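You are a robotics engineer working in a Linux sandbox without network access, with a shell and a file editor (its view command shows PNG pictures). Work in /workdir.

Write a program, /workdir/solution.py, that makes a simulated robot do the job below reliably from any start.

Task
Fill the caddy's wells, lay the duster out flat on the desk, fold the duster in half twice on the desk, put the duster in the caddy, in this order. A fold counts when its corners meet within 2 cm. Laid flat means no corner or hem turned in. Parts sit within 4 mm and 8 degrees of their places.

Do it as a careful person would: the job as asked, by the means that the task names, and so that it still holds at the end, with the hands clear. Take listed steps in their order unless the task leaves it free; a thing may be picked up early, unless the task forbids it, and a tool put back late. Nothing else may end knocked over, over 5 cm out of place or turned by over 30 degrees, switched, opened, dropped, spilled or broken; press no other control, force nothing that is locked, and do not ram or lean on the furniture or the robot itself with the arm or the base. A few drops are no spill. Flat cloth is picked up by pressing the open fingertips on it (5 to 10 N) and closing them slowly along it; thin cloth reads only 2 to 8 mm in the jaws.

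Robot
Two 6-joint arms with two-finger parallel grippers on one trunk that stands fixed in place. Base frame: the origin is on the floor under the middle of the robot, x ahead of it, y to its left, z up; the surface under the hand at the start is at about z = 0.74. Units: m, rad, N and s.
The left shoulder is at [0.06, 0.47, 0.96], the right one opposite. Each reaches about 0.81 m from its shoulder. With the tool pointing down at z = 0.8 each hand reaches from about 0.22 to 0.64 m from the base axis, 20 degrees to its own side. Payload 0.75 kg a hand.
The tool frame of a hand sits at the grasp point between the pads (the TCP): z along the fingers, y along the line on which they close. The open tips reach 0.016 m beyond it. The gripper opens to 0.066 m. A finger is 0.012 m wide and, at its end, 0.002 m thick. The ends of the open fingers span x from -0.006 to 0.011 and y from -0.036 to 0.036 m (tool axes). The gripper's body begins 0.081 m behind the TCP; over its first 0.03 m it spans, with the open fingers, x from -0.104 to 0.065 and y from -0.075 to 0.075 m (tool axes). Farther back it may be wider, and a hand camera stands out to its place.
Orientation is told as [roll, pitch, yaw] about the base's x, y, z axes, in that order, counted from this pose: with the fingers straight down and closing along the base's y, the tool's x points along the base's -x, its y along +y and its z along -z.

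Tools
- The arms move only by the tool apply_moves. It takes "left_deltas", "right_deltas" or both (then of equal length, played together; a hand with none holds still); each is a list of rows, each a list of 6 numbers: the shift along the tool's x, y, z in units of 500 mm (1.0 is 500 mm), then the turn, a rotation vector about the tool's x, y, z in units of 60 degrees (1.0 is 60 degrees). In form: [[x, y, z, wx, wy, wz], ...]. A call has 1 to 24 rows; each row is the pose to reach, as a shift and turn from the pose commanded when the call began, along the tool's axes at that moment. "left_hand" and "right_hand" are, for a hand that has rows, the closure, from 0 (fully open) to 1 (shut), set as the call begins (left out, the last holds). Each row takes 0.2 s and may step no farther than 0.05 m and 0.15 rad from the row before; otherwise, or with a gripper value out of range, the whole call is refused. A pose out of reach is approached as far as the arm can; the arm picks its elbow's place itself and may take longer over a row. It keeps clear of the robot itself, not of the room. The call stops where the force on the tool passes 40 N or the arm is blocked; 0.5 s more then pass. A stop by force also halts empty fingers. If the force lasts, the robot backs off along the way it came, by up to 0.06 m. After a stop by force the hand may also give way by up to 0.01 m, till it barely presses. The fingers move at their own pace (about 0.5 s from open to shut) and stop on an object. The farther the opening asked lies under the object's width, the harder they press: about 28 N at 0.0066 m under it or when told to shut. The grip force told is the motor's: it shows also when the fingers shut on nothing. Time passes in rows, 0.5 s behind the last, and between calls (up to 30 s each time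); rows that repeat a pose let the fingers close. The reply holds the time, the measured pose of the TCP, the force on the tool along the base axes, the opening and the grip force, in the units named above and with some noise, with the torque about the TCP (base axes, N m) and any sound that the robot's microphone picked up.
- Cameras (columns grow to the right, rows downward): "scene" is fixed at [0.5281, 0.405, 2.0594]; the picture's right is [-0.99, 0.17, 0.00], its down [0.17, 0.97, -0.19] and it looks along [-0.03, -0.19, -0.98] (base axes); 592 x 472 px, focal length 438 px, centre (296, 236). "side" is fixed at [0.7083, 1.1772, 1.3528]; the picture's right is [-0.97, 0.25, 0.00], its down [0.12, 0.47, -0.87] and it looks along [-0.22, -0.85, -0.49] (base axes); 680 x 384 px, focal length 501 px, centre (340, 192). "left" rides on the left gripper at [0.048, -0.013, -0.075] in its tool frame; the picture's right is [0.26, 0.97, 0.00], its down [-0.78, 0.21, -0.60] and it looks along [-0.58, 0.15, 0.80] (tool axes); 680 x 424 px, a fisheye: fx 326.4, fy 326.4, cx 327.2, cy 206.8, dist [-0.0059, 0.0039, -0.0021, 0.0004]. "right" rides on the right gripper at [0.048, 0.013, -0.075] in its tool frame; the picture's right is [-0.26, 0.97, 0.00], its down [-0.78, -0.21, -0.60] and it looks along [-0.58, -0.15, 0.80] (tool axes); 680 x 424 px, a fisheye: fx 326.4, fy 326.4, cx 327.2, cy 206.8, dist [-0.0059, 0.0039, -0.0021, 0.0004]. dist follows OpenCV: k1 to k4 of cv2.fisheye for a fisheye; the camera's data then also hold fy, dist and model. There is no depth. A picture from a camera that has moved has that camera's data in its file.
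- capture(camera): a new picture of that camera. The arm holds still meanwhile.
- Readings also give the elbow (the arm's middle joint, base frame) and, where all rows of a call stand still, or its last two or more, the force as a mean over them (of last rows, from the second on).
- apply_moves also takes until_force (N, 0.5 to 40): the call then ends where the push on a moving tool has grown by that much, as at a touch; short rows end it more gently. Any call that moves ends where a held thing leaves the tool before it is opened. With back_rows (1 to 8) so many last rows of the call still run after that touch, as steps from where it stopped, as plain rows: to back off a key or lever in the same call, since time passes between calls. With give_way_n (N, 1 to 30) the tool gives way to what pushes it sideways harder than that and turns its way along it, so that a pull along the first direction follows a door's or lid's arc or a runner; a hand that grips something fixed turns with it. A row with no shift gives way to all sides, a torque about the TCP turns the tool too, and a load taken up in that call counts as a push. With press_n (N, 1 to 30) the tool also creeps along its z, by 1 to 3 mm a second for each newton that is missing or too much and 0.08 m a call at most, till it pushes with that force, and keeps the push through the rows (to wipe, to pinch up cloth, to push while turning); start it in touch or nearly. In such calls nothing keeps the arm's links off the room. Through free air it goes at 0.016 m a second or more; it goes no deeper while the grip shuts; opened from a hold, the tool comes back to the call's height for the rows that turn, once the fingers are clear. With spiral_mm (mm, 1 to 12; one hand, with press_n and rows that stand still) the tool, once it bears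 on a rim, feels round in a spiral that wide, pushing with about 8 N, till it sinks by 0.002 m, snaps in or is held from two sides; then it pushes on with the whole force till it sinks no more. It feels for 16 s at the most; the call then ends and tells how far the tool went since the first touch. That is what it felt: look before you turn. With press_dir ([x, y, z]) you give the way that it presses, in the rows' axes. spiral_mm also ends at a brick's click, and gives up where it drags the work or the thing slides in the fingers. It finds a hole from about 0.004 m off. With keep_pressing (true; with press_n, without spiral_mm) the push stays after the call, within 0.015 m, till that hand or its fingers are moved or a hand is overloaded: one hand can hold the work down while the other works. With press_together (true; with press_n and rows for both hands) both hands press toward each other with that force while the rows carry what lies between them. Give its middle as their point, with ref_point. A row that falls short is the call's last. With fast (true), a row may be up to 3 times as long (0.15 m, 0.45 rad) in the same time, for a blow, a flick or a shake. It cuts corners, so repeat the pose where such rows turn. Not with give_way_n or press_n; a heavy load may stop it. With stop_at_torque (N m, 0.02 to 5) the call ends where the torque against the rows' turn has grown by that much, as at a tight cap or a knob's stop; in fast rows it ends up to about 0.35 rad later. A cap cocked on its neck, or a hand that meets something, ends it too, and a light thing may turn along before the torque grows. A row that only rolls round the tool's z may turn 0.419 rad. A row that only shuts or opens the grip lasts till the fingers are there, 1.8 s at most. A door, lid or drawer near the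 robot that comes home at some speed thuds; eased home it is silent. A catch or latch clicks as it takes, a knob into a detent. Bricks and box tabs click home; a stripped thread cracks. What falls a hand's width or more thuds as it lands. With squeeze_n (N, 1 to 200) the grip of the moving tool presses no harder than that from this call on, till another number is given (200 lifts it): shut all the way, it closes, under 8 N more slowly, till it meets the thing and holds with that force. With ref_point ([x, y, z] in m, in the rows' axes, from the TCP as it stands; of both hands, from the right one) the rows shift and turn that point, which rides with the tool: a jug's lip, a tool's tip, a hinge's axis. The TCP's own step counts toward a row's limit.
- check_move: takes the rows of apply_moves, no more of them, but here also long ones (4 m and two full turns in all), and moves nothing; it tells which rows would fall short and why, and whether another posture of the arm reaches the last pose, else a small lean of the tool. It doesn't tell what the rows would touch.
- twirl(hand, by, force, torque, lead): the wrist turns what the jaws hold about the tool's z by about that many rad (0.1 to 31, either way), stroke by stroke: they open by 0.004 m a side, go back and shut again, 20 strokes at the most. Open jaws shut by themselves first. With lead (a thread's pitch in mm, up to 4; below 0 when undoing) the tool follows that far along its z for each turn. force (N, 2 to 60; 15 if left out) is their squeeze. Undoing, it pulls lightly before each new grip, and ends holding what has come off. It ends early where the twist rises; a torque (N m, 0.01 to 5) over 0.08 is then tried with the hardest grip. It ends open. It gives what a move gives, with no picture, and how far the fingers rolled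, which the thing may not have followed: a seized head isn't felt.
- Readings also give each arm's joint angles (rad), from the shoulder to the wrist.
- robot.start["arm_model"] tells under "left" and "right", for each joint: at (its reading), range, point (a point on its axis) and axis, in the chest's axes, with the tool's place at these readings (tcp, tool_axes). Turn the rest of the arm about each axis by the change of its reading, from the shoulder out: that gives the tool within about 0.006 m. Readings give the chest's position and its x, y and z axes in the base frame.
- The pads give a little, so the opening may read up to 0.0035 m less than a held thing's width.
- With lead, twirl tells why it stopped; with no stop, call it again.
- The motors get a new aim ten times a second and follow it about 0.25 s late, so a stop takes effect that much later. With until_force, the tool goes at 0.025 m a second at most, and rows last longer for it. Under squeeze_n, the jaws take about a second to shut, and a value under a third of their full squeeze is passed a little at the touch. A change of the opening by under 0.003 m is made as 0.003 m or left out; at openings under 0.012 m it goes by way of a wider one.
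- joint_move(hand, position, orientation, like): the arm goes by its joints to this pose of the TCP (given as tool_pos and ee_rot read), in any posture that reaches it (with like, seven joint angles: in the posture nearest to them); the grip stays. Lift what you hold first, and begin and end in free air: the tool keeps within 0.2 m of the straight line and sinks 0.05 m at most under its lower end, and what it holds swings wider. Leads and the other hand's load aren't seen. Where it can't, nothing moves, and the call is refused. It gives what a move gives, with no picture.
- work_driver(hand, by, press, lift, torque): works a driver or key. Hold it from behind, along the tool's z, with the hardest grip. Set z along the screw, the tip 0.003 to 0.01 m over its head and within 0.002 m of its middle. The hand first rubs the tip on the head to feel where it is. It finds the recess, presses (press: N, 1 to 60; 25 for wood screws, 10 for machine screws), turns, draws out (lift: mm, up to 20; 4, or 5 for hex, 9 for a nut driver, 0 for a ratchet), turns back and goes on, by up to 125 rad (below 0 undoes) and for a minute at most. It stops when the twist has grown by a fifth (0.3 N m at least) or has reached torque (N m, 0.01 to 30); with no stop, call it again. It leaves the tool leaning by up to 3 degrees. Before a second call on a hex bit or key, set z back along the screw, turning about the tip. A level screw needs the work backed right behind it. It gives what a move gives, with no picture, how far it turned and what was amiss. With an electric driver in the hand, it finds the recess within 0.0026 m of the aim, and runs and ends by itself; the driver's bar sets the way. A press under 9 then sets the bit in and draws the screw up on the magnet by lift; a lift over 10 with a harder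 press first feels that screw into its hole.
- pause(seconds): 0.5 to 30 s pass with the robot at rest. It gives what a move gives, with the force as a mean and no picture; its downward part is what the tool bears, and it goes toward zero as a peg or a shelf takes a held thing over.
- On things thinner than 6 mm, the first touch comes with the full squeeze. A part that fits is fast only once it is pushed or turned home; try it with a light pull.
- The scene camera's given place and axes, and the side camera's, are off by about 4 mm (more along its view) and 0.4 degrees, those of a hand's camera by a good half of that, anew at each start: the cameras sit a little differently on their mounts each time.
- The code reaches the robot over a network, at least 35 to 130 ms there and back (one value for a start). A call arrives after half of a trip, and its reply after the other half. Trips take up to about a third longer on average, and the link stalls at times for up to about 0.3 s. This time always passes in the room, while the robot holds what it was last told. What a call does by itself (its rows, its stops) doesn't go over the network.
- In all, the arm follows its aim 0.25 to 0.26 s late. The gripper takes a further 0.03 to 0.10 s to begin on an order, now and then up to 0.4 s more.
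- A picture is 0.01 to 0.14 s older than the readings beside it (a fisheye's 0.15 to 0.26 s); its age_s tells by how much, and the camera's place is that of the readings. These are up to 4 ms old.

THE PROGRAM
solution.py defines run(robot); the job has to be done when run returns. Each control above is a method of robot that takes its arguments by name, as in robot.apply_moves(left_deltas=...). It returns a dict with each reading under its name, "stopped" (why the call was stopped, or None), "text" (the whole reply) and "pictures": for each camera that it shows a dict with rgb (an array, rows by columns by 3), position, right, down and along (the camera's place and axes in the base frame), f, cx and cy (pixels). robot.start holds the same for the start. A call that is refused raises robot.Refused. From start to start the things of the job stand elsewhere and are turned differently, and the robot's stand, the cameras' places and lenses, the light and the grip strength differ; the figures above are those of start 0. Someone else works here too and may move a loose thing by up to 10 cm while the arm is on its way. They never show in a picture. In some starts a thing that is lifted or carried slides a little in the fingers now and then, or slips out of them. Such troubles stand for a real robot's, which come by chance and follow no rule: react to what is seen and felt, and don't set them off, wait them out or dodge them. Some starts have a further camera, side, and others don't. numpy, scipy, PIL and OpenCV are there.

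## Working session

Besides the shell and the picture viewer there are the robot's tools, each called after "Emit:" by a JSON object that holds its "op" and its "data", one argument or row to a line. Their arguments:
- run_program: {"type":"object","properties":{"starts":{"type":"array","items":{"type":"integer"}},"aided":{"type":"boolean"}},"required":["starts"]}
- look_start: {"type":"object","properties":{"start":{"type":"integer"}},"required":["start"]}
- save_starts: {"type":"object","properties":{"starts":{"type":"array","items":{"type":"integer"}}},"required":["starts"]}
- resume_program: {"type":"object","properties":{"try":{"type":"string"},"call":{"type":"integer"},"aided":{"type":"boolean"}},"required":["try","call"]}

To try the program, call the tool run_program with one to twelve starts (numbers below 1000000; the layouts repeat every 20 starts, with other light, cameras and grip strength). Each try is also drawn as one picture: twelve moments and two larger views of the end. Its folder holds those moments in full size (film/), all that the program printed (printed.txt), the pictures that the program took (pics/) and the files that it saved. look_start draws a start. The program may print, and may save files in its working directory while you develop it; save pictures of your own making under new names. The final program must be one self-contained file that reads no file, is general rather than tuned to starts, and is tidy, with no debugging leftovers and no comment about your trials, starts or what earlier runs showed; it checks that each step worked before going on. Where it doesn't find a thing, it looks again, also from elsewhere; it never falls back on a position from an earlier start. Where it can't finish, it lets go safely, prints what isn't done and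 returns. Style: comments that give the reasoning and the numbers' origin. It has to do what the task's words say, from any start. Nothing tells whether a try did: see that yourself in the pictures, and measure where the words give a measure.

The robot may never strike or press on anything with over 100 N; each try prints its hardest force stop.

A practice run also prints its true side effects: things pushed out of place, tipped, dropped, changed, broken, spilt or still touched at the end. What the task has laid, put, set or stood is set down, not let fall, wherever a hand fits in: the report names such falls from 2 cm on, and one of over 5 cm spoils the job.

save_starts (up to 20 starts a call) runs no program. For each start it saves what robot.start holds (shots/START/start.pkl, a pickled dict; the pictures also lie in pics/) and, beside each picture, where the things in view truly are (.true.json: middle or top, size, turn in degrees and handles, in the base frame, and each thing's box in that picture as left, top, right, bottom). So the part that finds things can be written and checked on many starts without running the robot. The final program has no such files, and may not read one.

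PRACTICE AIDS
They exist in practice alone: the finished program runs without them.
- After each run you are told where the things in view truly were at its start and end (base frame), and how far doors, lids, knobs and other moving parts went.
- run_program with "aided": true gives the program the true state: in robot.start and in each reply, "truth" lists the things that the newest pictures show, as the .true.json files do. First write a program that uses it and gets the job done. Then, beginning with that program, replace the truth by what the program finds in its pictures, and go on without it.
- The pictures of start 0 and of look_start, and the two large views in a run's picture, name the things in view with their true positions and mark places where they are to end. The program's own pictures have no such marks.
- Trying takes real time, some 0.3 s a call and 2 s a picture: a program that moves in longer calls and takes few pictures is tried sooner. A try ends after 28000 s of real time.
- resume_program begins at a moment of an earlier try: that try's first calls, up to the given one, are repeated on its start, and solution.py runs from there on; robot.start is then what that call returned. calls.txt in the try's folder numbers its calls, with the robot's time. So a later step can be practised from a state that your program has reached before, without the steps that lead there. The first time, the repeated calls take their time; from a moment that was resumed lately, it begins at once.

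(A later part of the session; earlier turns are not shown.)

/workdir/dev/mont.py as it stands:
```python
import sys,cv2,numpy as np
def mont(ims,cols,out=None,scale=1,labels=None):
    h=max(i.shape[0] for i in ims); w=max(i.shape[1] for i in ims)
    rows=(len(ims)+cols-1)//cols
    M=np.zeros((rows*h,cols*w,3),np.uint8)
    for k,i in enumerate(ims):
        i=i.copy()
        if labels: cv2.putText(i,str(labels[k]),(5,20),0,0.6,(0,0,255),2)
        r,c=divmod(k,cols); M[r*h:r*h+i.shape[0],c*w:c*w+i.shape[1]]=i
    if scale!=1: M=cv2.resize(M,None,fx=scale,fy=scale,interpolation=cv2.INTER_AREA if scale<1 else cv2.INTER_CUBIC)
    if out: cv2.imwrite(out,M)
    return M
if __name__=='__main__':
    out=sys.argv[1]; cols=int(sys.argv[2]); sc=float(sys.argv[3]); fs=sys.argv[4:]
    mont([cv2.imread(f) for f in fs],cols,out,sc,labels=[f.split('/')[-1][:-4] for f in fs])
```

```bash
cd /workdir && wc -l src/*.py && ls dev && ls runs | tail -30 && cat dev/build.py && cat dev/whole.py
```

```text
     8 src/00_head.py
   101 src/10_geometry.py
   242 src/20_arms.py
   190 src/30_camera.py
    50 src/35_solids.py
   195 src/40_survey.py
   117 src/45_outline.py
   199 src/47_things.py
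   137 src/50_worker.py
   219 src/60_caddy.py
   304 src/65_fill.py
   209 src/70_pinch.py
   192 src/75_duster.py
   247 src/78_fold.py
    31 src/90_job.py
  2441 total
V1.pkl
a.png
b.png
build.py
cloth_lib.py
crop.py
crop2.py
e.py
ed.py
exp1.py
exp10.py
exp11.py
exp12.py
exp13.py
exp14.py
exp16.py
exp17.py
exp2.py
exp3.py
exp4.py
exp5.py
exp6.py
exp7.py
exp8.py
exp9.py
fake.py
fit0.py
fit1.py
fit2.py
flat.pkl
item_crops.py
kin0.py
last.py
layouts.py
lib15.py
logger.py
mkres.py
mont.py
old_75.txt
parked.pkl
plot_lay.py
probe_lib.py
replay.py
rerun.py
showlog.py
sol.py
src_019
src_027
src_029
src_030
state_020_start197.py
t_calls.py
t_colours.py
t_drag.py
t_dry.py
t_dry2.py
t_dry3.py
t_dry4.py
t_f2.py
t_fit.py
t_flat.py
t_fold.py
t_fold2.py
t_heaps.py
t_ins.py
t_ins2.py
t_ins3.py
t_ins4.py
t_outline.py
t_park.py
t_peek.py
t_pics.py
t_pinch.py
t_plan.py
t_pleat.py
t_press.py
t_profile.py
t_pum.py
t_scene.py
t_seq.py
t_shift.py
t_short.py
t_snap.py
t_spot.py
t_spot2.py
t_stack.py
t_stow.py
t_top.py
t_v1.py
t_why.py
t_yel.py
trace.py
truth.py
vis0.py
whole.py
zoom.py
028_start230
028_start232
028_start234
028_start236
028_start238
028_start239
029_start240
029_start246
029_start249
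029_start251
029_start257
029_start260
029_start266
029_start269
029_start271
029_start277
029_start280
029_start286
030_start300
030_start301
030_start302
030_start303
030_start305
030_start306
030_start307
030_start308
030_start313
030_start315
030_start317
030_start319
import sys,glob
src=''.join(open(f).read() for f in sorted(glob.glob('/workdir/src/*.py')))
open('/workdir/dev/sol.py','w').write(src.rstrip()+'\n')
if len(sys.argv)>1:
    src+='\n'+open('/workdir/dev/logger.py').read()+''.join('\n'+open(f).read() for f in sys.argv[1:])+'\nrun=logged(run)\n'
open('/workdir/solution.py','w').write(src.rstrip()+'\n')
compile(src,'solution.py','exec')
def mm(*vs): return ' '.join('(%s)' % ','.join('%d' % round(x * 1000) for x in v) for v in vs)
def K(): return np.array(LOG.T['duster']['own_corners'])
def cad(T=None): t = (T or LOG.T)['caddy']; return np.array([*t['centre'][:2], np.radians(t['yaw'])])
def dd(v): return '(%d,%d,%d)' % (v[0] * 1000, v[1] * 1000, np.degrees(wrap(v[2])))
class Job(Job):
    notes = []; cams = (); I = [0, 1, 2, 3]
    def note(self, *a): self.notes.append(' '.join(map(str, a)))
    def tell(self, *a): say(*a, *self.notes); self.notes.clear()
    def calibrate(self): super().calibrate()
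    def see_held(self, *a):
        r = super().see_held(*a); self.looks = getattr(self, 'looks', 0) + 1
        if r is None: self.note('unseen')
        return r
    def move_thing(self, thing, plan, to_well):
        self.looks = 0; super().move_thing(thing, plan, to_well); t = LOG.T[thing.name]
        self.note('%s%s%d/%d' % (thing.name[:3], '' if to_well else '>desk', np.degrees(np.arccos(-plan[1][2, 2])), self.looks) + ('' if thing.in_well or not to_well else ' NOT@%d ' % len(LOG.log) + mm(carry(inverse(on_desk(cad())), t['centre']) - [*WELLS[thing.name][0], .005 + thing.size[2] / 2]) + ' tilt %d' % t['tilt']))
    def hunt(self, thing): self.note('HUNT', thing.name[:3]); return super().hunt(thing)
    def slide_caddy(self, goal, *a):
        self.note('[caddy' + dd(goal - self.survey.caddy)); ok = super().slide_caddy(goal, *a); self.note(dd(goal - self.survey.caddy) + ']'); return ok
    def stroke(self, goal): self.note('s'); super().stroke(goal)
    def fill_wells(self):
        try: super().fill_wells()
        finally: self.tell('FILL')
    def take(self, *ps):
        ok = super().take(*ps); self.note(('' if ok else 'MISS@%d ' % len(LOG.log)) + '/'.join('%.0f' % (p.arm.width * 1000) for p in ps)); return ok
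    def look_closely(self, *a, **k):
        r = super().look_closely(*a, **k)
        if r is None: self.note('blind@%d' % len(LOG.log))
        return r
    def give_up(self, arms): self.note('GIVEUP@%d' % len(LOG.log), [round(a.width * 1000, 1) for a in arms]); super().give_up(arms)
    def pull_corner(self, h): self.note('drag' if h < .1 else 'TOSS'); super().pull_corner(h)
    def slide(self, goal, n): self.note('slide' + mm(goal - self.cloth.middle)); return super().slide(goal, n)
    def lift_and_lay(self, *a): self.note('far' if a[2] else 'near'); super().lift_and_lay(*a); self.note('I' if self.turn_over else 'O')
    def spread_more(self): self.note('|%.2f' % LOG.T['duster']['lies_open'] + ('a%.3f' % (self.cloth.area / DUSTER_SIDE ** 2) if LOG.T['duster']['lies_open'] > .97 else '')); super().spread_more()
    def spread(self, plan):
        try: r = super().spread(plan); self.note('|%.2f a%.3f' % (LOG.T['duster']['lies_open'], self.cloth.area / DUSTER_SIDE ** 2)); return r
        finally: self.tell('FLAT')
    def sides(self):
        c = self.rectangle_seen(.03); return None if c is None else mm(sides_of(c))
    def snap(self):
        if 'side' in LOG.start['pictures']: LOG.capture(camera='side')
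    def find_corner(self, arm, guess, reach):
        r = super().find_corner(arm, guess, reach)
        if r is not None and reach < .02: self.note('c' + mm(r - K()[self.I[0 if arm is self.right else 3], :2]))
        return r
    def fold_once(self, *a):
        k = K(); n = [norm(k[:, :2] - x).argmin() for x in self.rectangle_seen()]; self.I = [n[1], n[0], n[3], n[2]]   # L1 L2 L3 L4
        self.hung = [0, 0]; r = super().fold_once(*a); self.note('hung %.1f/%.1f' % (self.hung[1] * 1e3, self.hung[0] * 1e3)); return r
    def pairs(self):
        k = K()[self.I, :2]; s = self.spine if self.spine is not None else np.array([0, 1.]); r = (k - k.mean(0)) @ np.array([-left_of(s), s]).T
        return 'max %d ' % round(1000 * norm(k[:, None] - k).max()) + mm(*r)
    def see_folded(self, layers):
        r = super().see_folded(layers); k = K()[self.I]; self.snap()
        if layers == 4 and r is not None: self.by_spine(r)
        self.tell('F%d' % (layers // 2), 'ok' if r is not None else 'BAD', mm((k[1] - k[0])[:2], (k[2] - k[3])[:2]) if layers == 2 else self.pairs(), self.sides()); return r
    def swivel(self, *a): self.note('swivel'); return super().swivel(*a)
    def stow(self, *a):
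        ok = super().stow(*a); self.see_duster(4)
        self.note('STOW', ok, self.lies_in_tray(), mm(carry(inverse(on_desk(cad())), LOG.T['duster']['centre'])[:2] - TRAY_MIDDLE), 'top %d' % (LOG.T['duster']['top_z'] * 1000 - 740)); return ok
    def put_caddy_back(self):
        try: super().put_caddy_back()
        finally: self.overview(); self.tell('END', dd(cad() - cad(LOG.start_truth)), self.pairs())
```

```bash
cd /workdir && cat src/78_fold.py src/90_job.py
```

```text
# ---------------------------------------------------------------------------------------------
# Folding and stowing the duster. Its corners are counted from the near right one, anticlockwise.
# ---------------------------------------------------------------------------------------------
BITE = 0.019                                # so short a piece of hem stands up in the jaws, and isn't doubled
SPINE_BITE = 0.03
FOLD_SIDE, FROM_CORNER, FOLD_LEAN = -1, 0.04, 0.7


def leaning(way, angle):
    """The swing that leans a hand's body toward a way, so that its fingers trail."""
    return left_of(way) * angle


def marks_at(corners):
    return corners + 0.01 * unit(corners.mean(0) - corners)


class Folder(Spreader):
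    spine = None                            # the way that the second fold's crease faces

    def slip_out(self, arms, way, angle):
        """Open a little, and draw the leaning fingers off the cloth along their length."""
        self.body.grip({arm: min(arm.width + 0.02, FULL_OPENING) for arm in arms})
        keys = {arm: [key_of(arm.pose) * [1, 1, 1, 1, part, part] + [*(way * (0.04 * np.sin(angle) + 0.01)), up, 0, 0, 0]
                      for up, part in ((0.03, 1), (0.08, 0.5))] for arm in arms}
        self.body.follow(self.cloth_ways(keys, {arm: arm.pose for arm in arms}, 0.02)
                         or {arm: line(arm.pose, arm.over(arm.pose, 0.85)) for arm in arms})

    def plan_first_fold(self, corners):
        """Pinches at both ends of the near hem, or None."""
        along = unit(corners[3] - corners[0])
        pinches = [self.plan_pinch(arm, [(0, Pinch.at_edge(
            corners[k] - 0.018 * arm.side * along, -left_of(along), BITE, 1, marks_at(corners)[k]))], -arm.side * along)[1]
                   for arm, k in ((self.right, 0), (self.left, 3))]
        return pinches if all(pinches) else None

    def find_corner(self, arm, guess, reach):
        """Where a hand's camera sees the near corner on its own side, or None."""
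        def drawn(plan):
            return np.clip(((plan.xy - guess) * [1, -arm.side]).min(-1) / 0.001, -1, 1)

        shift = self.look_closely(arm, guess + [0.007, -0.007 * arm.side], reach=reach, drawn=drawn)
        return None if shift is None else guess + shift

    def fold_once(self, *pinches):
        """The far hem is beyond the hands' reach. So the duster is hung up by the near one, half of
        it is laid on the desk going outward, and the hands come back to meet the corners that lie
        there. Tells whether they did.

        The second fold's outer layer has a longer way round, and ends 20 mm behind the inner one.
        Laying the top half 9 mm to the right shares that gap out between both ends.
        """
        if not self.take(*pinches):
            return False
        arms, way, lean = self.body.arms, np.array([-1.0, 0.0]), 0.6
        corners = {arm: np.array([self.near_x + 0.035, self.flat_y + arm.side * DUSTER_SIDE / 2]) for arm in arms}

        def keys(*marks):
            return {arm: [[*(corners[arm] + [out + 0.004 * arm.side * part, -0.019 * arm.side + 0.011 * FOLD_SIDE * part]), height, -arm.side * np.pi / 2,
                           *leaning(way, part * lean)] for out, height, part in marks] for arm in arms}

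        lift = keys((0.11, 0.2, 0), (0.09, 0.3, 0), (0.02, 0.335, 0), (-0.04, 0.33, 0))
        for arm in arms:
            lift[arm].insert(0, key_of(arm.pose) + [0.02, 0, 0.06, 0, 0, 0])
        held = self.lead(lift, 0.035, rest=3)
        held = held and self.lead(keys(
            (0.02, 0.27, 0), (0.16, 0.17, 0), (0.22, 0.15, 0), (0.17, 0.135, 0), (0.11, 0.1, 0.5)), rest=2)
        for reach, marks in ((0.045, [(0.07, 0.08, 0.7)]), (0.015, [(BITE + 0.018, 0.05, 1), (BITE - 0.007, 0.022, 1),
                                                                    (BITE - 0.007, 0.012, 1)])):
            for arm in arms if held else ():
                seen = self.find_corner(arm, corners[arm], reach)
                corners[arm] = corners[arm] if seen is None else seen
            held = held and self.lead(keys(*marks), 0.015, rest=2)
        self.slip_out(arms, way, lean) if held else self.give_up(arms)
        return held

    def plan_second_fold(self, corners):
        """The left hand, which alone reaches both ends, takes one near the corners that are to meet.
        Gives the Pinch, the keys of its way and the corner that is to be met, or None."""
        arm, (first, last), marks = self.left, ((3, 0) if FOLD_SIDE < 0 else (0, 3)), marks_at(corners)
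        edge, goal = (corners[k] + FROM_CORNER * unit(corners[k ^ 1] - corners[k]) for k in (first, last))
        way, inward = unit(goal - edge), FOLD_SIDE * left_of(unit(edge - corners[first]))
        end = goal - way * (BITE - 0.0025)
        _, pinch = self.plan_pinch(arm, [(0, Pinch.at_edge(edge, inward, BITE, 2, marks[first]))], corners[first] - edge)
        if pinch is None:
            return None
        # The arc stays inside the circle about the crease, so the lower half isn't pulled along.
        keys = np.array(
            [[*(pinch.middle + gone * way), height, pinch.yaw, 0, 0]
             for gone, height in ((0.008, 0.039), (0.05, 0.099), (0.125, 0.124))]
            + [[*(end - to_go * way), height, pinch.yaw, *leaning(way, part * FOLD_LEAN)] for to_go, height, part in (
                (0.07, 0.099, 0.6), (0.025, 0.059, 1), (0, 0.031, 1), (0, 0.019, 1), (-0.036, 0.049, 1))])
        ways = self.cloth_ways({arm: keys}, {arm: pinch.hand(0)}, 0.02)
        if ways and clearance(hand_points(0.03), ways[arm], self.obstacles()) > 0.006:
            return pinch, keys[:-1], marks[last]
        return None

    def fold_again(self, pinch, keys, mark):
        """Tells whether one half was laid over the other."""
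        arm, way = pinch.arm, unit(keys[-1, :2] - keys[0, :2])
        if not self.take(pinch):
            return False
        if self.lead({arm: keys[:4] + [*pinch.shift, 0, 0, 0, 0]}, rest=2):
            seen = self.look_closely(arm, mark, pinch.shift - 0.002 * way, 0.03)
            if self.lead({arm: keys[4:] + [*(pinch.shift if seen is None else seen), 0, 0, 0, 0]}, 0.015):
                self.slip_out([arm], way, FOLD_LEAN)
                self.spine = -way
                return True
        self.give_up([arm])
        return False

    def by_spine(self, corners):
        """The folded duster's corners, counted from the first one at its spine."""
        outward = -left_of(unit(np.roll(corners, -1, 0) - corners).T).T
        first = np.argmax(outward @ self.spine)
        self.spine = outward[first]
        return np.roll(corners, -first, 0)

    def swivel(self, corners, goal, way):
        """Turn the folded duster under two fingertips till its spine faces a way, and take its
        middle as far toward a goal as that hand reaches. Tells whether it did."""
        middle, by, best = corners.mean(0), wrap(heading(way) - heading(self.spine)), (np.inf, None)
        for arm, part, spin, quarter in itertools.product(
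                self.body.arms, (1, 0.7, 0.4, 0), (by, by - np.sign(by) * 2 * np.pi), range(4)):
            ends = np.array([middle, middle + part * (goal - middle)])
            yaws = heading(self.spine) + quarter * np.pi / 2 + np.array([0, spin])
            cost = abs(spin) + 20 * norm(ends[1] - goal)
            if cost < best[0] and norm(ends - arm.shoulder[:2]).max() < EASY_REACH:
                hands = [hand_at(np.r_[place, 0.0045, yaw, 0, 0])
                         for *place, yaw in np.linspace(*np.c_[ends, yaws], int(abs(spin) / 0.12) + 8)]
                hands = [shifted(hands[0], UP * up) for up in np.linspace(0.06, 0, 7)] + hands + [shifted(hands[-1], UP * 0.06)]
                if arm.reaches(*hands) and clearance(hand_points(0.05), hands, self.obstacles()) > 0.008:
                    best = cost, (arm, hands)
        if best[1] is None:
            return False
        arm, hands = best[1]
        self.body.grip({arm: 0.05})
        self.travel(arm, hands[0])
        self.body.follow({arm: hands[1:]})
        self.spine = way
        return True

    def plan_stow(self, corners):
        """Hung up, the layers would spread apart. So the right hand takes all four at the spine, and
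        draws them over the tray's end wall like a sledge. Gives the Pinch and the keys, or None."""
        (tray,), (way,) = tray_lines(self.survey.caddy[None])
        arm, edge, best = self.right, (corners[0] + corners[1]) / 2, (np.inf, None)
        for mark in marks_at(corners)[:2]:
            cost, pinch = self.plan_pinch(arm, [(0, Pinch.at_edge(edge, -self.spine, SPINE_BITE, 4, mark))], mark - edge)
            if pinch is None:
                continue
            start, end = key_of(pinch.hand(0)), (pinch.inner - corners.mean(0)) @ self.spine
            yaw = start[3] + wrap(heading(way) - heading(self.spine))
            keys = [start + [0, 0, 0.03, 0, 0, 0]] + [
                [*(tray + along * way), height, yaw, *leaning(way, pinch.roll)] for along, height in (
                    (-0.17, 0.075), (end - 0.015, 0.075), (end, 0.045), (end, 0.014))]
            ways = self.cloth_ways({arm: keys}, {arm: pinch.hand(0)}, 0.02)
            if ways and abs(wrap(heading(-ways[arm][-1][:3, 0]) - yaw)) < 0.2:
                room = clearance(hand_points(0.035), ways[arm], self.obstacles())
                cost += max(0.02 - room, 0) * 40
                if room > 0.006 and cost < best[0]:
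                    best = cost, (pinch, keys)
        return best[1]

    def stow(self, pinch, keys):
        """Tells whether the duster was let down in the tray."""
        if not self.take(pinch):
            return False
        keys[0][:2] += pinch.shift
        if self.lead({pinch.arm: keys}, 0.015):
            self.let_go([pinch.arm])
            return True
        self.give_up([pinch.arm])
        return False

    def see_folded(self, layers):
        """The duster's corners, if its outline is a half or a quarter of the flat one's. Corners
        that miss each other make it longer by half as much or more."""
        self.see_duster(layers)
        corners, half = self.rectangle_seen(0.03), DUSTER_SIDE / 2
        if corners is not None and np.all(
                np.abs(sides_of(corners) - [half, half * 4 / layers] * 2) < (0.016 if layers == 2 else 0.025)):
            return corners
        return None

    def second_fold(self):
        """If the duster lies badly for it, it is first slid to the nearest place that has 1.5 cm
        to spare. Tells whether the fold was made."""
        for _ in range(5):
            corners = self.see_folded(2)
            if corners is None:
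                return False
            steps = self.plan_second_fold(corners)
            if steps is None:
                shifts = (shift + 0.015 * unit(shift) for shift in sorted(lattice((-0.12, -0.12), (0.12, 0.12), 0.03), key=norm)[1:]
                          if self.plan_second_fold(corners + shift))
                shift = next((shift for shift in shifts if self.plan_second_fold(corners + shift)), None)
                if shift is None or not self.slide(self.cloth.middle + shift, 2):
                    return False
            elif self.fold_again(*steps):
                return True
        return False

    def bring_to_tray(self):
        """Line the folded duster up before the tray, spine first, and draw it in. Tells whether it did."""
        run_up = RUN_UP
        for _ in range(10):
            corners = self.see_folded(4)
            if corners is None:
                return False
            if self.make_room():
                continue
            corners = self.by_spine(corners)
            (tray,), (way,) = tray_lines(self.survey.caddy[None])
            askew = self.spine @ way < np.cos(0.25)
            if askew and self.swivel(corners, tray - run_up * way, way):
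                continue
            if not askew and norm(tray - run_up * way - corners.mean(0)) < 0.03:
                steps = self.plan_stow(corners)
                if steps:
                    if self.stow(*steps):
                        return True
                    continue
                run_up += 0.03              # the hand has no room so near the caddy
            if not self.slide(np.array([0.42, 0.1]) if askew else tray - run_up * way, 4):
                return False
        return False

    def lies_stowed(self):
        """Whether the duster is in the tray, and no larger than its neat pile can look there."""
        self.see_duster(4)
        return self.lies_in_tray() and max(cv2.minAreaRect(self.cloth.points.astype(np.float32))[1]) < 0.195

    def fold_and_stow(self):
        """Tells whether the duster has got into the tray, neatly folded."""
        return (self.fold_once(*self.spread(self.plan_first_fold)) and self.second_fold()
                and self.bring_to_tray() and self.lies_stowed())

    def do_duster(self):
        for _ in range(6):
            if self.fold_and_stow():
                return
            self.see_duster(2)
            if self.cloth.area < 0.7 * DUSTER_SIDE ** 2:
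                self.shake_out()
        raise Trouble("the duster couldn't be folded and stowed neatly")

# ---------------------------------------------------------------------------------------------
# The job
# ---------------------------------------------------------------------------------------------
class Job(Filler, Folder):
    def put_caddy_back(self):
        self.overview()
        now, home = self.survey.caddy, self.home.copy()
        home[2] = now[2] + wrap(home[2] - now[2])
        if not self.slide_caddy(home, 0.015):
            raise Trouble("the caddy doesn't follow the hand")

    def let_go_safely(self):
        """Set down what a hand still holds."""
        self.give_up(self.body.arms)


def run(robot):
    job = Job(robot)
    steps = [("finding the desk and the caddy", job.calibrate), ("filling the wells", job.fill_wells),
             ("spreading, folding and stowing the duster", job.do_duster)]
    try:
        while steps:
            steps[0][1]()
            steps.pop(0)
    except (Trouble, robot.Refused) as trouble:
        print(f"Not done: {'; '.join(name for name, _ in steps)} ({trouble}).")
    try:
        job.put_caddy_back()
    except (Trouble, robot.Refused) as trouble:
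        print(f"Not done: putting the caddy back ({trouble}).")
    job.park(job.left, job.right)
```

```bash
cd /workdir && cat src/70_pinch.py src/75_duster.py
```

```text
# ---------------------------------------------------------------------------------------------
# Holding cloth. A hand's state is told as a key: its fingertips' x, y and height over the desk,
# its yaw, and the level rotation vector by which it is swung from hanging straight down.
# ---------------------------------------------------------------------------------------------
TIP = np.array([0.0025, 0, TIP_LENGTH])     # the middle of the fingers' ends, which are 17 mm long
INSET = 0.015                               # a pinch's middle is this far from a corner
LEANS = sorted(np.arange(-0.5, 0.76, 0.05), key=abs)    # beyond these the hand's body meets the desk
HOVER = pose(-UP * 0.07)                    # from here a hand's camera sees the hem sharply


def hand_at(key):
    axes = turn([*key[4:], 0]) @ tool_axes(key[3])
    return pose(key[:3] + UP * (DESK_Z + 0.0085 * abs(axes[2, 0])) - axes @ TIP, axes)


def key_of(hand):
    swing = unit(np.cross(hand[:3, 2], UP)) * np.arccos(np.clip(-hand[2, 2], -1, 1))
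    tip = carry(hand, TIP) - UP * (DESK_Z + 0.0085 * abs(hand[2, 0]))
    return np.r_[tip, heading(-turn(-swing) @ hand[:3, 0]), swing[:2]]


class Pinch:
    """A way to set the open fingers on cloth. As they close, it buckles up between the pads."""

    def __init__(self, middle, inward, opening, step, mark):
        self.middle, self.inward, self.opening = middle, inward, opening
        self.inner, self.outer = (middle + side * inward * opening / 2 for side in (1, -1))
        self.roll = np.arcsin(step / opening)   # the inner finger stands higher by step
        self.mark = mark                    # where the hand's camera is to find the outline
        self.shift = np.zeros(2)            # from the scene camera's cloth to the hand camera's
        self.arm = self.yaw = self.lean = None

    @classmethod
    def at_edge(cls, edge, inward, depth, layers=1, mark=None):
        """One finger bears on the cloth, so deep from its edge, and draws all layers against the
        other, which stands on the desk 11 mm beside it."""
        return cls(edge + inward * (depth - 0.011) / 2, inward, depth + 0.011, 0.001 + layers * 0.0028,
                   edge + 0.008 * inward if mark is None else mark)

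    @classmethod
    def ridge(cls, middle, across, mark):
        """Both fingers bear on the cloth. At this opening they raise only the top layer."""
        return cls(middle, across, 0.042, 0, mark)

    def by(self, arm, yaw, lean):
        pinch = copy.copy(self)
        pinch.arm, pinch.yaw, pinch.lean = arm, yaw, lean
        return pinch

    def hand(self, height):
        axes = turn(np.r_[-left_of(self.inward), 0] * self.roll) @ tool_axes(self.yaw, self.lean)
        return hand_at(np.r_[self.middle + self.shift, height, key_of(pose((0, 0, 0), axes))[3:]])

    def in_reach(self, spare=0.0):
        out = np.r_[spare * unit(self.middle - self.arm.shoulder[:2]), 0]
        return self.arm.reaches(*(shifted(hand, out) for hand in (
            self.hand(0) @ HOVER, self.hand(0.02), self.hand(0), self.hand(-0.025))))


class Pincher(Porter):
    doubted = None                          # where the duster lay when a hand's camera missed it

    def plan_pinch(self, arm, ways, ahead=None, solids=()):
        """The best (cost, Pinch) that this arm can make of the ways (cost, Pinch).
        With ahead, the hand has to face that way."""
        best, solids = (np.inf, None), self.obstacles() + list(solids)
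        for (extra, way), side in itertools.product(ways, (-1, 1)):
            yaw = heading(way.inward) + side * np.pi / 2
            if (ahead is not None and toward(yaw) @ ahead <= 0) or desk_margin(self.survey.desk, way.outer) < 0.006:
                continue
            for lean in LEANS:
                pinch = way.by(arm, yaw, lean)
                if pinch.in_reach() and pinch.in_reach(0.006):
                    hands = [pinch.hand(0) @ HOVER, pinch.hand(0.02), pinch.hand(0)]
                    room = clearance(hand_points(pinch.opening), hands, solids)
                    cost = extra + abs(lean) + 0.1 * arm.solve(hands[2])[5] ** 2 + max(0.025 - room, 0) * 40
                    if room > 0.008 and cost < best[0]:
                        best = cost, pinch
                    if room > 0.025:
                        break
        return best

    def plan_corner(self, arm, tip, partner=None, best_way=None):
        """A corner can be taken from any side between its two hems' normals. If the other hand
        takes a partner, this one faces it, and stays on its own side of the middle between them."""
        ways = []
        for angle in heading(tip.inward) + np.linspace(-np.pi / 4, np.pi / 4, 5):
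            along = left_of(toward(angle))
            edge = tip.xy + along * (along @ tip.inward) * np.sqrt(2) * INSET
            cost = 0.5 * abs(wrap(angle - heading(tip.inward if best_way is None else best_way)))
            ways.append((cost, Pinch.at_edge(edge, toward(angle), 0.028)))
        if partner is None:
            return self.plan_pinch(arm, ways)
        ahead = unit(partner.xy - tip.xy)
        beyond = Solid(on_desk([*((tip.xy + partner.xy + ahead) / 2), heading(ahead)]), (1, 1, 1))
        return self.plan_pinch(arm, ways, ahead, [beyond])

    def look_closely(self, arm, place, guess=(0, 0), reach=0.02, drawn=None):
        """How far the outline at a place is from where the scene camera saw it, as this hand has it."""
        shot = self.survey.shoot(arm)
        shot.hide(self.others())
        return shift_seen(shot, self.survey.desk, drawn or self.cloth.drawn, self.cloth.z, place, guess, reach)

    def take(self, *pinches):
        """Pinch the cloth. Tells whether each hand holds it; if not, none does."""
        self.body.grip({pinch.arm: pinch.opening for pinch in pinches})
        for pinch in pinches:
            self.travel(pinch.arm, pinch.hand(0) @ HOVER, len(pinches) == 1)
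            shift = self.look_closely(pinch.arm, pinch.mark)
            if shift is None:
                # The duster may have been moved. If the scene camera denies that, it is believed.
                before, self.doubted = self.doubted, self.cloth.middle
                if before is None or norm(before - self.doubted) > 0.004:
                    return False
            else:
                pinch.shift = shift
            pinch.lean = next((pinch.lean + more for more in LEANS[:9]
                               if pinch.by(pinch.arm, pinch.yaw, pinch.lean + more).in_reach()), None)
            if pinch.lean is None:
                return False
        self.body.settle({pinch.arm: pinch.hand(0.024) for pinch in pinches}, 0.003, 2)
        # An arm yields by about 4.5 mm/N at 1 m from its shoulder. With its friction, the 5 to
        # 10 N that are needed read as 11 N.
        soft = {p.arm: 0.0045 * norm(p.middle - p.arm.shoulder[:2]) ** 2 for p in pinches}
        for step in (0.008, 0.004):         # friction alone may stop a hand on its way down
            if not self.body.go({p.arm: p.hand(0.006 - 5 * soft[p.arm]) for p in pinches}, step=step, rest=1):
                break
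        for _ in range(4):
            if any(abs(arm.force[2] - 11) > 2.5 for arm in soft):
                self.body.press({arm: np.clip((11 - arm.force[2]) * soft[arm], -0.006, 0.01) for arm in soft})
        for _ in range(3):                  # the robot may stop the fingers as they rub on the desk
            if not self.body.grip({arm: 0 for arm in soft}, rows=3, squeeze_n=60) or max(
                    arm.width for arm in soft) < 0.015:
                break
            self.body.press({arm: np.clip((11 - arm.force[2]) * soft[arm], -0.006, 0.015) for arm in soft})
        if self.holding(soft):
            return True
        self.let_go(soft)
        return False

    @staticmethod
    def holding(arms):
        """One layer reads about 2.5 mm, shut empty fingers 0."""
        return all(0.0008 < arm.width < 0.025 for arm in arms)

    def cloth_ways(self, keys, starts, step):
        """The poses through keys for each arm, all reaching them together; a key may leave out the
        swing. Where an arm is too short, its hand swings outward."""
        tracks = {}
        for arm in keys:
            track = np.vstack([key_of(starts[arm])] + [np.r_[key, 0, 0][:6] for key in keys[arm]])
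            out = np.array([heading(key[:2] - arm.shoulder[:2]) for key in track])
            track[:, 3] = out + wrap(track[:, 3] - out)
            track[1:, 3] = np.clip(track[1:, 3], out[1:] - 2.7, out[1:] + 2.7)
            tracks[arm] = track
        steps = np.abs(np.diff(list(tracks.values()), axis=1))
        marks = np.r_[0, np.cumsum(np.maximum(norm(steps[..., :3]) / step, norm(steps[..., 3:]) / 0.12).max(0) + 1e-6)]
        rows, ways = np.linspace(0, marks[-1], int(marks[-1]) + 2)[1:], {}
        for arm, track in tracks.items():
            track = np.array([np.interp(rows, marks, column) for column in track.T]).T
            outward = np.array([[0, 0, 0, 0, *-left_of(unit(key[:2] - arm.shoulder[:2]))] for key in track])
            needs = [next((swing for swing in np.arange(0, 1.6, 0.04) if arm.reaches(hand_at(key + swing * out))), None)
                     for key, out in zip(track, outward)]
            if None in needs:
                return None
            needs = (np.array(needs) - 0.07 * np.abs(rows[:, None] - rows)).max(1)
            ways[arm] = [hand_at(key) for key in track + needs[:, None] * outward]
            if any(arm.solve(hand) is None for hand in ways[arm]):
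                return None
        return ways

    def lead(self, keys, step=0.025, rest=1):
        """Take held cloth through keys. Tells whether it got there with the cloth still held."""
        ways = self.cloth_ways(keys, {arm: arm.pose for arm in keys}, step)
        for _ in range(3 if ways else 0):
            stopped = self.body.follow(ways, rest=rest)
            if not stopped or "force" in stopped or not self.holding(keys):
                return not stopped and self.holding(keys)
            # The robot takes thin cloth that settles in the jaws for lost, and stops.
            row = np.argmin(sum(norm(np.array(way)[:, :3, 3] - arm.pose[:3, 3]) for arm, way in ways.items()))
            ways = {arm: way[row:] for arm, way in ways.items()}
        return False

    def let_go(self, arms, away=(0, 0), rise=0.04):
        """Open a little and rise, drawing away so that the pinched flap sinks outward."""
        self.body.grip({arm: min(arm.width + 0.026, FULL_OPENING) for arm in arms})
        keys = {arm: [key_of(arm.pose)[:4] + [*away, up, 0] for up in (rise, 0.09)] for arm in arms}
        self.body.follow(self.cloth_ways(keys, {arm: arm.pose for arm in arms}, 0.02)
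                         or {arm: line(arm.pose, arm.over(arm.pose, 0.85)) for arm in arms})

    def give_up(self, arms):
        """Bring down what is still held, clear of the caddy, and let it go."""
        holders = [arm for arm in arms if self.holding([arm])]
        for arm in arms:
            if arm not in holders:
                self.let_go([arm])
                self.park(arm)
        keys = {arm: key_of(arm.pose)[:4] for arm in holders}
        if any(key[2] > 0.03 or key[1] < self.flat_y - 0.2 for key in keys.values()):
            middle = np.mean([key[1] for key in keys.values()])
            for arm, (x, y, height, yaw) in keys.items():
                high = max(height, 0.3 * (y < self.flat_y - 0.2))
                y_end = self.flat_y + (y - middle if len(holders) > 1 else 0.1 * arm.side)
                keys[arm] = [[x, y, high, yaw], [0.53, y_end, high, yaw], [0.38, y_end, 0.012, yaw]]
            self.lead(keys)
        if holders:
            self.let_go(holders)


# ---------------------------------------------------------------------------------------------
# Spreading the duster
# ---------------------------------------------------------------------------------------------
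def sides_of(corners):
    return norm(np.roll(corners, -1, 0) - corners)


class Spreader(Pincher):
    def __init__(self, robot):
        super().__init__(robot)
        self.pulled = []                    # the tips that were pulled, so as to try others next
        self.missed = []                    # where the hands have just failed to lift it
        self.areas = []                     # what the duster covered before each move
        self.slid = False                   # whether the last move only slid it
        self.turn_over = False              # whether the next lay is to turn it over

    def see_duster(self, layers=1):
        for _ in range(3):
            self.cloth = Outline(self.overview(), DESK_Z + layers * LAYER)
            if self.cloth.found:
                return
        raise Trouble("the duster isn't to be seen")

    def rectangle_seen(self, most_short=0.02):
        """The duster's corners, from near right on anticlockwise, if its outline has four clean ones."""
        corners, short = self.cloth.quadrangle()
        if corners is None or short.max() > most_short:
            return None
        return np.roll(corners, -np.argmin(corners.sum(1)), 0)

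    def lies_flat(self, slack):
        """A flat duster shows its whole area and sides to within 1.5 % and 9 mm, and blur takes
        11 mm off its corners. A hem or a corner that is turned in takes off more."""
        corners = self.rectangle_seen(0.012)
        return (corners is not None and self.cloth.area > (0.985 - 0.004 * slack) * DUSTER_SIDE ** 2
                and np.abs(sides_of(corners) - DUSTER_SIDE).max() < 0.009 + 0.0017 * slack)

    def slide(self, goal, layers):
        """Draw the duster's middle to a goal with a fingertip. Cloth clings to cloth more than to
        the desk, so all layers come along. A pull in line with the middle doesn't turn it."""
        by, points = goal - self.cloth.middle, self.cloth.points
        spot = points[np.argmax(unit(points - self.cloth.middle) @ by)] - 0.035 * unit(by)
        for arm in sorted(self.body.arms, key=lambda arm: norm(spot + by / 2 - arm.shoulder[:2])):
            yaw, low = heading(spot - arm.shoulder[:2]), layers * 0.002 - 0.0035
            keys = [[*spot, 0.06, yaw], [*spot, low, yaw], [*(spot + by), low, yaw], [*(spot + by), 0.06, yaw]]
            ways = self.cloth_ways({arm: keys}, {arm: hand_at(np.r_[keys[0], 0, 0])}, 0.01)
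            if ways and clearance(hand_points(0), ways[arm], self.obstacles()) > 0.008:
                self.body.grip({arm: 0})
                self.travel(arm, ways[arm][0])
                self.body.follow(ways)
                return True
        return False

    def hems(self):
        """(doubt, tip, next tip) for the stretches of the outline that may be a hem from corner to corner."""
        found = []
        for a, b in itertools.permutations(self.cloth.tips, 2):
            outward, inward = self.cloth.bulge(a, b)
            length = norm(b.xy - a.xy)
            if 0.22 < length < DUSTER_SIDE + 0.02 and outward < 0.035:
                again = sum(norm(tip.xy - before) < 0.04 for tip in (a, b) for before in self.missed)
                found.append((a.flaw + b.flaw + max(0.3 - length, 0) / 0.05 + (outward + inward) / 0.025
                              + 0.7 * again, a, b))
        return found

    def plan_lift(self, most_doubt):
        """(Pinches at the two ends of a hem, the hem's length between them, whether it is on the
        duster's far side), or None."""
        best = (np.inf, None)
        for doubt, *tips in self.hems():
            right, left = sorted(tips, key=lambda tip: tip.xy[1])
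            if doubt < most_doubt and left.xy[1] - right.xy[1] > 0.1:
                across = left_of(unit(tips[1].xy - tips[0].xy))
                plans = [self.plan_corner(arm, tip, other, across)
                         for arm, tip, other in ((self.right, right, left), (self.left, left, right))]
                cost = doubt + 0.5 * (plans[0][0] + plans[1][0])
                if cost < best[0]:
                    # The blurred tips lie about 3 mm inside the true corners.
                    held = [pinch.inner for _, pinch in plans]
                    insets = (held[0] - right.xy - held[1] + left.xy) @ unit(left.xy - right.xy)
                    best = cost, ([pinch for _, pinch in plans], DUSTER_SIDE - insets - 0.006, across[0] < 0)
        return best[1]

    def lift_and_lay(self, pinches, span, is_far):
        """Hang the duster up by a hem, and draw it out as it comes down on the desk.

        A hem that was turned in keeps a curl. If the curl is toward the desk it rolls under again,
        so when a lay has failed the next one turns the duster over. If the hands hold such a hem
        (it reads as two layers) they lay it at the far side, and the other one comes in reach.
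        """
        if not self.take(*pinches):
            self.missed += [pinch.mark for pinch in pinches]
            return
        arms, self.missed = self.body.arms, []
        doubled = max(arm.width for arm in arms) > 0.0046
        outward = doubled or is_far != self.turn_over
        turned = outward != is_far
        self.turn_over = not (outward or turned)

        def keys(*marks):
            return {arm: [[x, self.flat_y + arm.side * span / 2, height, -arm.side * np.pi / 2] for x, height in marks]
                    for arm in arms}

        # When turned over, the pinched flap rolls in unless the cloth is taut and is wiped outward.
        way, start = (1, 0.25) if outward else (-1, 0.66)
        end = 0.585 if outward else 0.32 if turned else self.near_x + 2 * INSET
        lift = keys((0.46, 0.3), (start + 0.08 * way, 0.34), (start, 0.32))
        for arm in arms:
            lift[arm].insert(0, key_of(arm.pose) + [0, 0, 0.08, 0, 0, 0])
        if self.lead(lift, 0.035, rest=3) and self.lead(keys(
                (start + 0.06 * way, 0.265), (start + 0.21 * way, 0.12), (end - 0.04 * way, 0.035), (end, 0.01)), 0.03):
            self.let_go(arms, (0.028 * way, 0), 0.005) if turned else self.let_go(arms, (0.015 * way, 0))
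        else:
            self.give_up(arms)

    def pull_corner(self, height):
        """Pull a tip away from the heap, which draws a hem straight. Lifted high by its top layer
        alone, the duster falls out of its folds. The best place to pull it to is where the right
        hand can take it."""
        goals = np.array([[self.near_x + 0.07, self.flat_y - 0.15], [0.42, 0.5], [0.62, 0.3]])
        options, high = [], height > 0.1
        for tip, (k, goal) in itertools.product(self.cloth.tips, enumerate(goals)):
            pull = min((goal - tip.xy) @ unit(tip.xy - self.cloth.middle), 0.25)
            again = sum(norm(tip.xy - before) < 0.03 for before in self.pulled)
            if pull > 0.03 or high:
                options.append((0.6 * tip.flaw - 8 * pull + (k > 0) + 0.7 * again, tip, goal))
        for _, tip, goal in sorted(options, key=lambda option: option[0]):
            ridges = [(20 * depth, Pinch.ridge(tip.xy + depth * tip.inward, toward(heading(tip.inward) + angle),
                                               tip.xy + 0.008 * tip.inward))
                      for depth in (0.045, 0.075) for angle in np.arange(4) * np.pi / 4]
            _, pinch = min((self.plan_pinch(arm, ridges) if high else self.plan_corner(arm, tip)
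                            for arm in self.body.arms if norm(goal - arm.shoulder[:2]) < 0.68),
                           key=lambda plan: plan[0])
            if pinch:
                self.pulled.append(tip.xy)
                if self.take(pinch):
                    x, y, _, yaw = key_of(pinch.arm.pose)[:4]
                    start = goal + 0.28 * unit([0.47, self.flat_y + 0.05] - goal) if high else np.array([x, y])
                    start -= max(norm(start - pinch.arm.shoulder[:2]) - 0.7, 0) * np.array([0, -pinch.arm.side])
                    end = yaw + wrap(heading(start - goal) - heading(tip.inward))
                    if self.lead({pinch.arm: [[x, y, min(height, 0.34), yaw], [*start, height, yaw],
                                              [*goal, 0.03, end], [*goal, 0.008, end]]}):
                        self.let_go([pinch.arm], 0.015 * unit(goal - start))
                    else:
                        self.give_up([pinch.arm])
                return
        raise Trouble("no hand can take hold of the duster")

    def shake_out(self):
        self.areas.clear()
        self.turn_over = False
        self.pull_corner(0.4)

    def spread_more(self):
        """Make one move toward a flat duster."""
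        share, short = self.cloth.area / DUSTER_SIDE ** 2, self.near_x - self.cloth.points[:, 0].min()
        if self.lies_on_caddy():
            return self.shake_out()
        if share > 0.78 and short > 0.025 and not self.slid:
            self.slid = self.slide(self.cloth.middle + [short + 0.008, 0], 1)
            if self.slid:
                return
        self.slid = False
        self.areas.append(share)
        if len(self.areas) > 2 and share < min(self.areas[-3] + 0.04, 0.7):
            return self.shake_out()
        plan = self.plan_lift(4.2 + 0.4 * len(self.pulled))
        if plan:
            self.lift_and_lay(*plan)
        else:
            self.pull_corner(0.035)

    def spread(self, plan):
        """Lay the duster out flat, so that the next step can be planned; gives that plan. The
        more often it has come close, the less is asked of it."""
        near_misses = 0
        self.pulled, self.missed, self.areas = [], [], []
        for _ in range(25):
            self.see_duster()
            if not self.lies_on_caddy() and self.make_room():
                continue
            if self.lies_flat(min(near_misses, 4)):
                steps = plan(self.rectangle_seen())
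                if steps:
                    return steps
                if not self.slid and self.slide(np.array([self.near_x + 0.008 + DUSTER_SIDE / 2, self.flat_y]), 1):
                    self.slid = True
                    continue
            near_misses += self.lies_flat(7)
            self.spread_more()
        raise Trouble("the duster won't lie flat")
```

```bash
cd /workdir && cat dev/exp17.py dev/logger.py dev/t_dry4.py dev/t_park.py dev/ed.py
```

```text
import hashlib
def variant_of(table, salt=0):
    return table[int(hashlib.md5(np.asarray(LOG.start['pictures']['scene']['rgb']).tobytes() + bytes([salt])).hexdigest(), 16) % len(table)]
class X(Job):
    def stow(self, pinch, keys):
        lead = self.lead
        def slow(k, *a, **o):
            ks = k[pinch.arm]
            for part in (ks[:2], ks[2:3], ks[3:4], ks[4:]):
                if not lead({pinch.arm: part}, *a, **o): return False
                LOG.capture(camera='side' if 'side' in LOG.start['pictures'] else 'scene')
            return True
        self.lead = slow
        try: return super().stow(pinch, keys)
        finally: del self.lead
def run(robot):
    global BITE, SPINE_BITE, DRAW_HEIGHT
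    t0 = time.time(); w = X(robot); w.calibrate(); w.fill_wells()
    try:
        for n in range(5):
            if time.time() - t0 > 3000: break
            if n:
                w.see_duster(2)
                if w.cloth.area < 0.7 * DUSTER_SIDE ** 2: w.shake_out()
            BITE, SPINE_BITE, DRAW_HEIGHT = variant_of([.016, .019, .022], n), variant_of([.03, .045], 10 + n), variant_of([.055, .055, .08, .08, .17], 20 + n)
            w.note('VAR', BITE, SPINE_BITE, DRAW_HEIGHT)
            try: w.fold_and_stow()
            except Trouble as e: w.note(e)
            if w.notes: w.tell('--')
        w.put_caddy_back()
    finally:
        if w.notes: w.tell('END')
import pickle, time, traceback
np.set_printoptions(precision=3, suppress=True, linewidth=200)
class Logged:
    def __init__(s, r):
        s.r = r; s.start = dict(r.start)
        if 'left_tool_pos' not in s.start: s.start = dict(r.pause(seconds=0.5))
        if 'left' not in s.start.get('pictures', {}):
            caps = [r.capture(camera=c) for c in ('left', 'right', 'scene')]
            s.start['pictures'] = {k: v for c in caps for k, v in c['pictures'].items()}; s.start['pictures']['side'] = None
            s.start['truth'] = [t for c in caps for t in c.get('truth', [])]
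        r = type('R', (), dict(start=s.start, Refused=r.Refused)); s.Refused = r.Refused; s.log = [('start', None, r.start)]; s.T = {}; s.t = 0
        s.see(r.start); s.start_truth = dict(s.T)
    def see(s, o):
        s.t = o.get('t', s.t)
        for t in o.get('truth', []): s.T[t['name'] + ('_top' if 'top' in t else '')] = t
    def __getattr__(s, n):
        def f(**k):
            try: o = getattr(s.r, n)(**k)
            except s.r.Refused as e:
                s.log.append((n, k, {'refused': str(e)})); print('  [call %d refused: %s]' % (len(s.log) - 1, e)); raise
            s.log.append((n, k, o)); s.see(o)
            if o.get('stopped') and 'held thing' not in o['stopped']: print('  [call %d stopped: %s]' % (len(s.log) - 1, o['stopped'][8:70]))
            return o
        return f
def logged(fn):
    def run(robot):
        global LOG
        LOG = Logged(robot); t0 = time.time()
        try: fn(LOG)
        except Exception: print(''.join(traceback.format_exc().splitlines(True)[-1:]), [(f.name, f.lineno) for f in traceback.extract_tb(__import__('sys').exc_info()[2])][1:])
        finally:
            pickle.dump(LOG.log, open('log.pkl', 'wb')); pass
    return run
def say(*a): print('%3d %5.0fs' % (len(LOG.log) - 1, LOG.t), *a)
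from t_plan import *; from fake import patch; import pickle
from sol import *
S=pickle.load(open('parked.pkl','rb'))
for i in range(20):
    w,T=world(i); patch(w); w.survey.reset('caddy',S[i][1],[1,1,1]); y=w.flat_y; x=w.near_x+.005
    for t in w.things: t.in_well=True
    out=[i]; p=w.plan_first_fold(rectangle((x+.156,y),np.array([.313,.313]))); out.append(p and w.fold_once(*p))
    p=w.plan_second_fold(rectangle((x+.078,y-.005),np.array([.155,.32]))); out.append(p and w.fold_again(*p)); w.spine=np.array([0,1.])
    c=rectangle((x+.078,y-.082),np.array([.157,.157])); (tray,),(way,)=tray_lines(w.survey.caddy[None]); goal=tray-RUN_UP*way
    out.append(w.swivel(w.by_spine(c),goal,way)); out.append('short %.3f'%min(norm(key_of(a.pose)[:2]-goal) for a in w.body.arms))
    c=goal+rectangle((0,0),np.array([.157,.157]))@about_z(heading(way))[:2,:2].T; w.spine=way
    p=w.plan_stow(w.by_spine(c)); out.append(p and (round(p[0].lean,2),w.stow(*p),key_of(w.right.pose)[4:].round(2)))
    w2,_=world(i); g=w2.caddy_goal(w2.hindrance); out.append(None if g is None else 'direct %.1f'%w2.hindrance(g[None])[0])
    print(*out)
from t_plan import *
import pickle
ims=[];S={}
for i in range(20):
    w,T=world(i); s=w.survey; out=[]; first=s.caddy.copy(); things=[t.pose[:2,3].copy() for t in w.things]
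    parked=[]
    def ps(c): parked.append(s.caddy.copy()); return True
    w.plan_second_fold=ps; w.plan_stow=lambda c:(0,0,np.array([1,0]),0)
    fill(w,out); c=parked[0]; S[i]=(first,c)
    im=np.full((300,390,3),255,np.uint8); P=lambda p:np.round(np.c_[195-np.asarray(p)[...,1]*260,285-np.asarray(p)[...,0]*260]).astype(np.int32)
    cv2.polylines(im,[P(sol.rectangle(s.desk[:2],sol.DESK_SIZE))],True,(150,150,150))
    for q,col in ((first,(220,220,160)),(c,(140,120,0))):
        cv2.polylines(im,[P(sol.spots_of(q[None],sol.rectangle((0,0),sol.CADDY_SIZE[:2]))[0])],True,col)
        for p in P(sol.spots_of(q[None],[m for m,_ in sol.WELLS.values()])[0]): cv2.circle(im,tuple(map(int,p)),5,col,-1)
    cv2.polylines(im,[P(sol.rectangle((.49,w.flat_y),np.array([.313,.313])))],True,(0,200,255)); cv2.polylines(im,[P(sol.rectangle((.415,w.flat_y-.078),np.array([.157,.157])))],True,(0,100,255),2)
    for a in w.body.arms: cv2.circle(im,tuple(map(int,P(a.shoulder[None,:2])[0])),int(.6*260),(0,0,200) if a.side<0 else (200,0,0),1)
    cv2.line(im,(0,int(285-.195*260)),(390,int(285-.195*260)),(0,0,0))
    tr,wy=sol.tray_lines(c[None]); cv2.line(im,*[tuple(map(int,p)) for p in P(np.array([tr[0]-sol.RUN_UP*wy[0],tr[0]+.06*wy[0]]))],(0,0,0),2); ims.append(im); print(i,*[o for o in out if o[:3] not in ("pol","pot","pum","dry","F2","sto")])
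from mont import mont; mont(ims,4,'/tmp/m.png',1,list(range(20))); pickle.dump(S,open('parked.pkl','wb'))
def sub(f,a,b):
    s=open(f).read(); assert a in s,(f,a); open(f,'w').write(s.replace(a,b))
def cut(f,a,b,new):
    s=open(f).read(); i=s.index(a); j=s.index(b,i) if b else len(s); open(f,'w').write(s[:i]+new+s[j:])
```

```bash
cd /workdir && python3 dev/build.py && cd dev && sed -i 's/x=w.near_x+.005/x=w.near_x+.005; X=w.near_x+.035/; s/rectangle((x+.078,y-.005)/rectangle((X+.078,y-.005)/; s/c=rectangle((x+.078,y-.082)/c=rectangle((X+.078,y-.082)/' t_dry4.py && time python3 t_park.py && time python3 t_dry4.py
```

```text
Traceback (most recent call last):
  File "/workdir/dev/t_park.py", line 9, in <module>
    fill(w,out); c=parked[0]; S[i]=(first,c)
                   ~~~~~~^^^
IndexError: list index out of range

real	0m6.098s
user	0m6.221s
sys	0m0.748s
```

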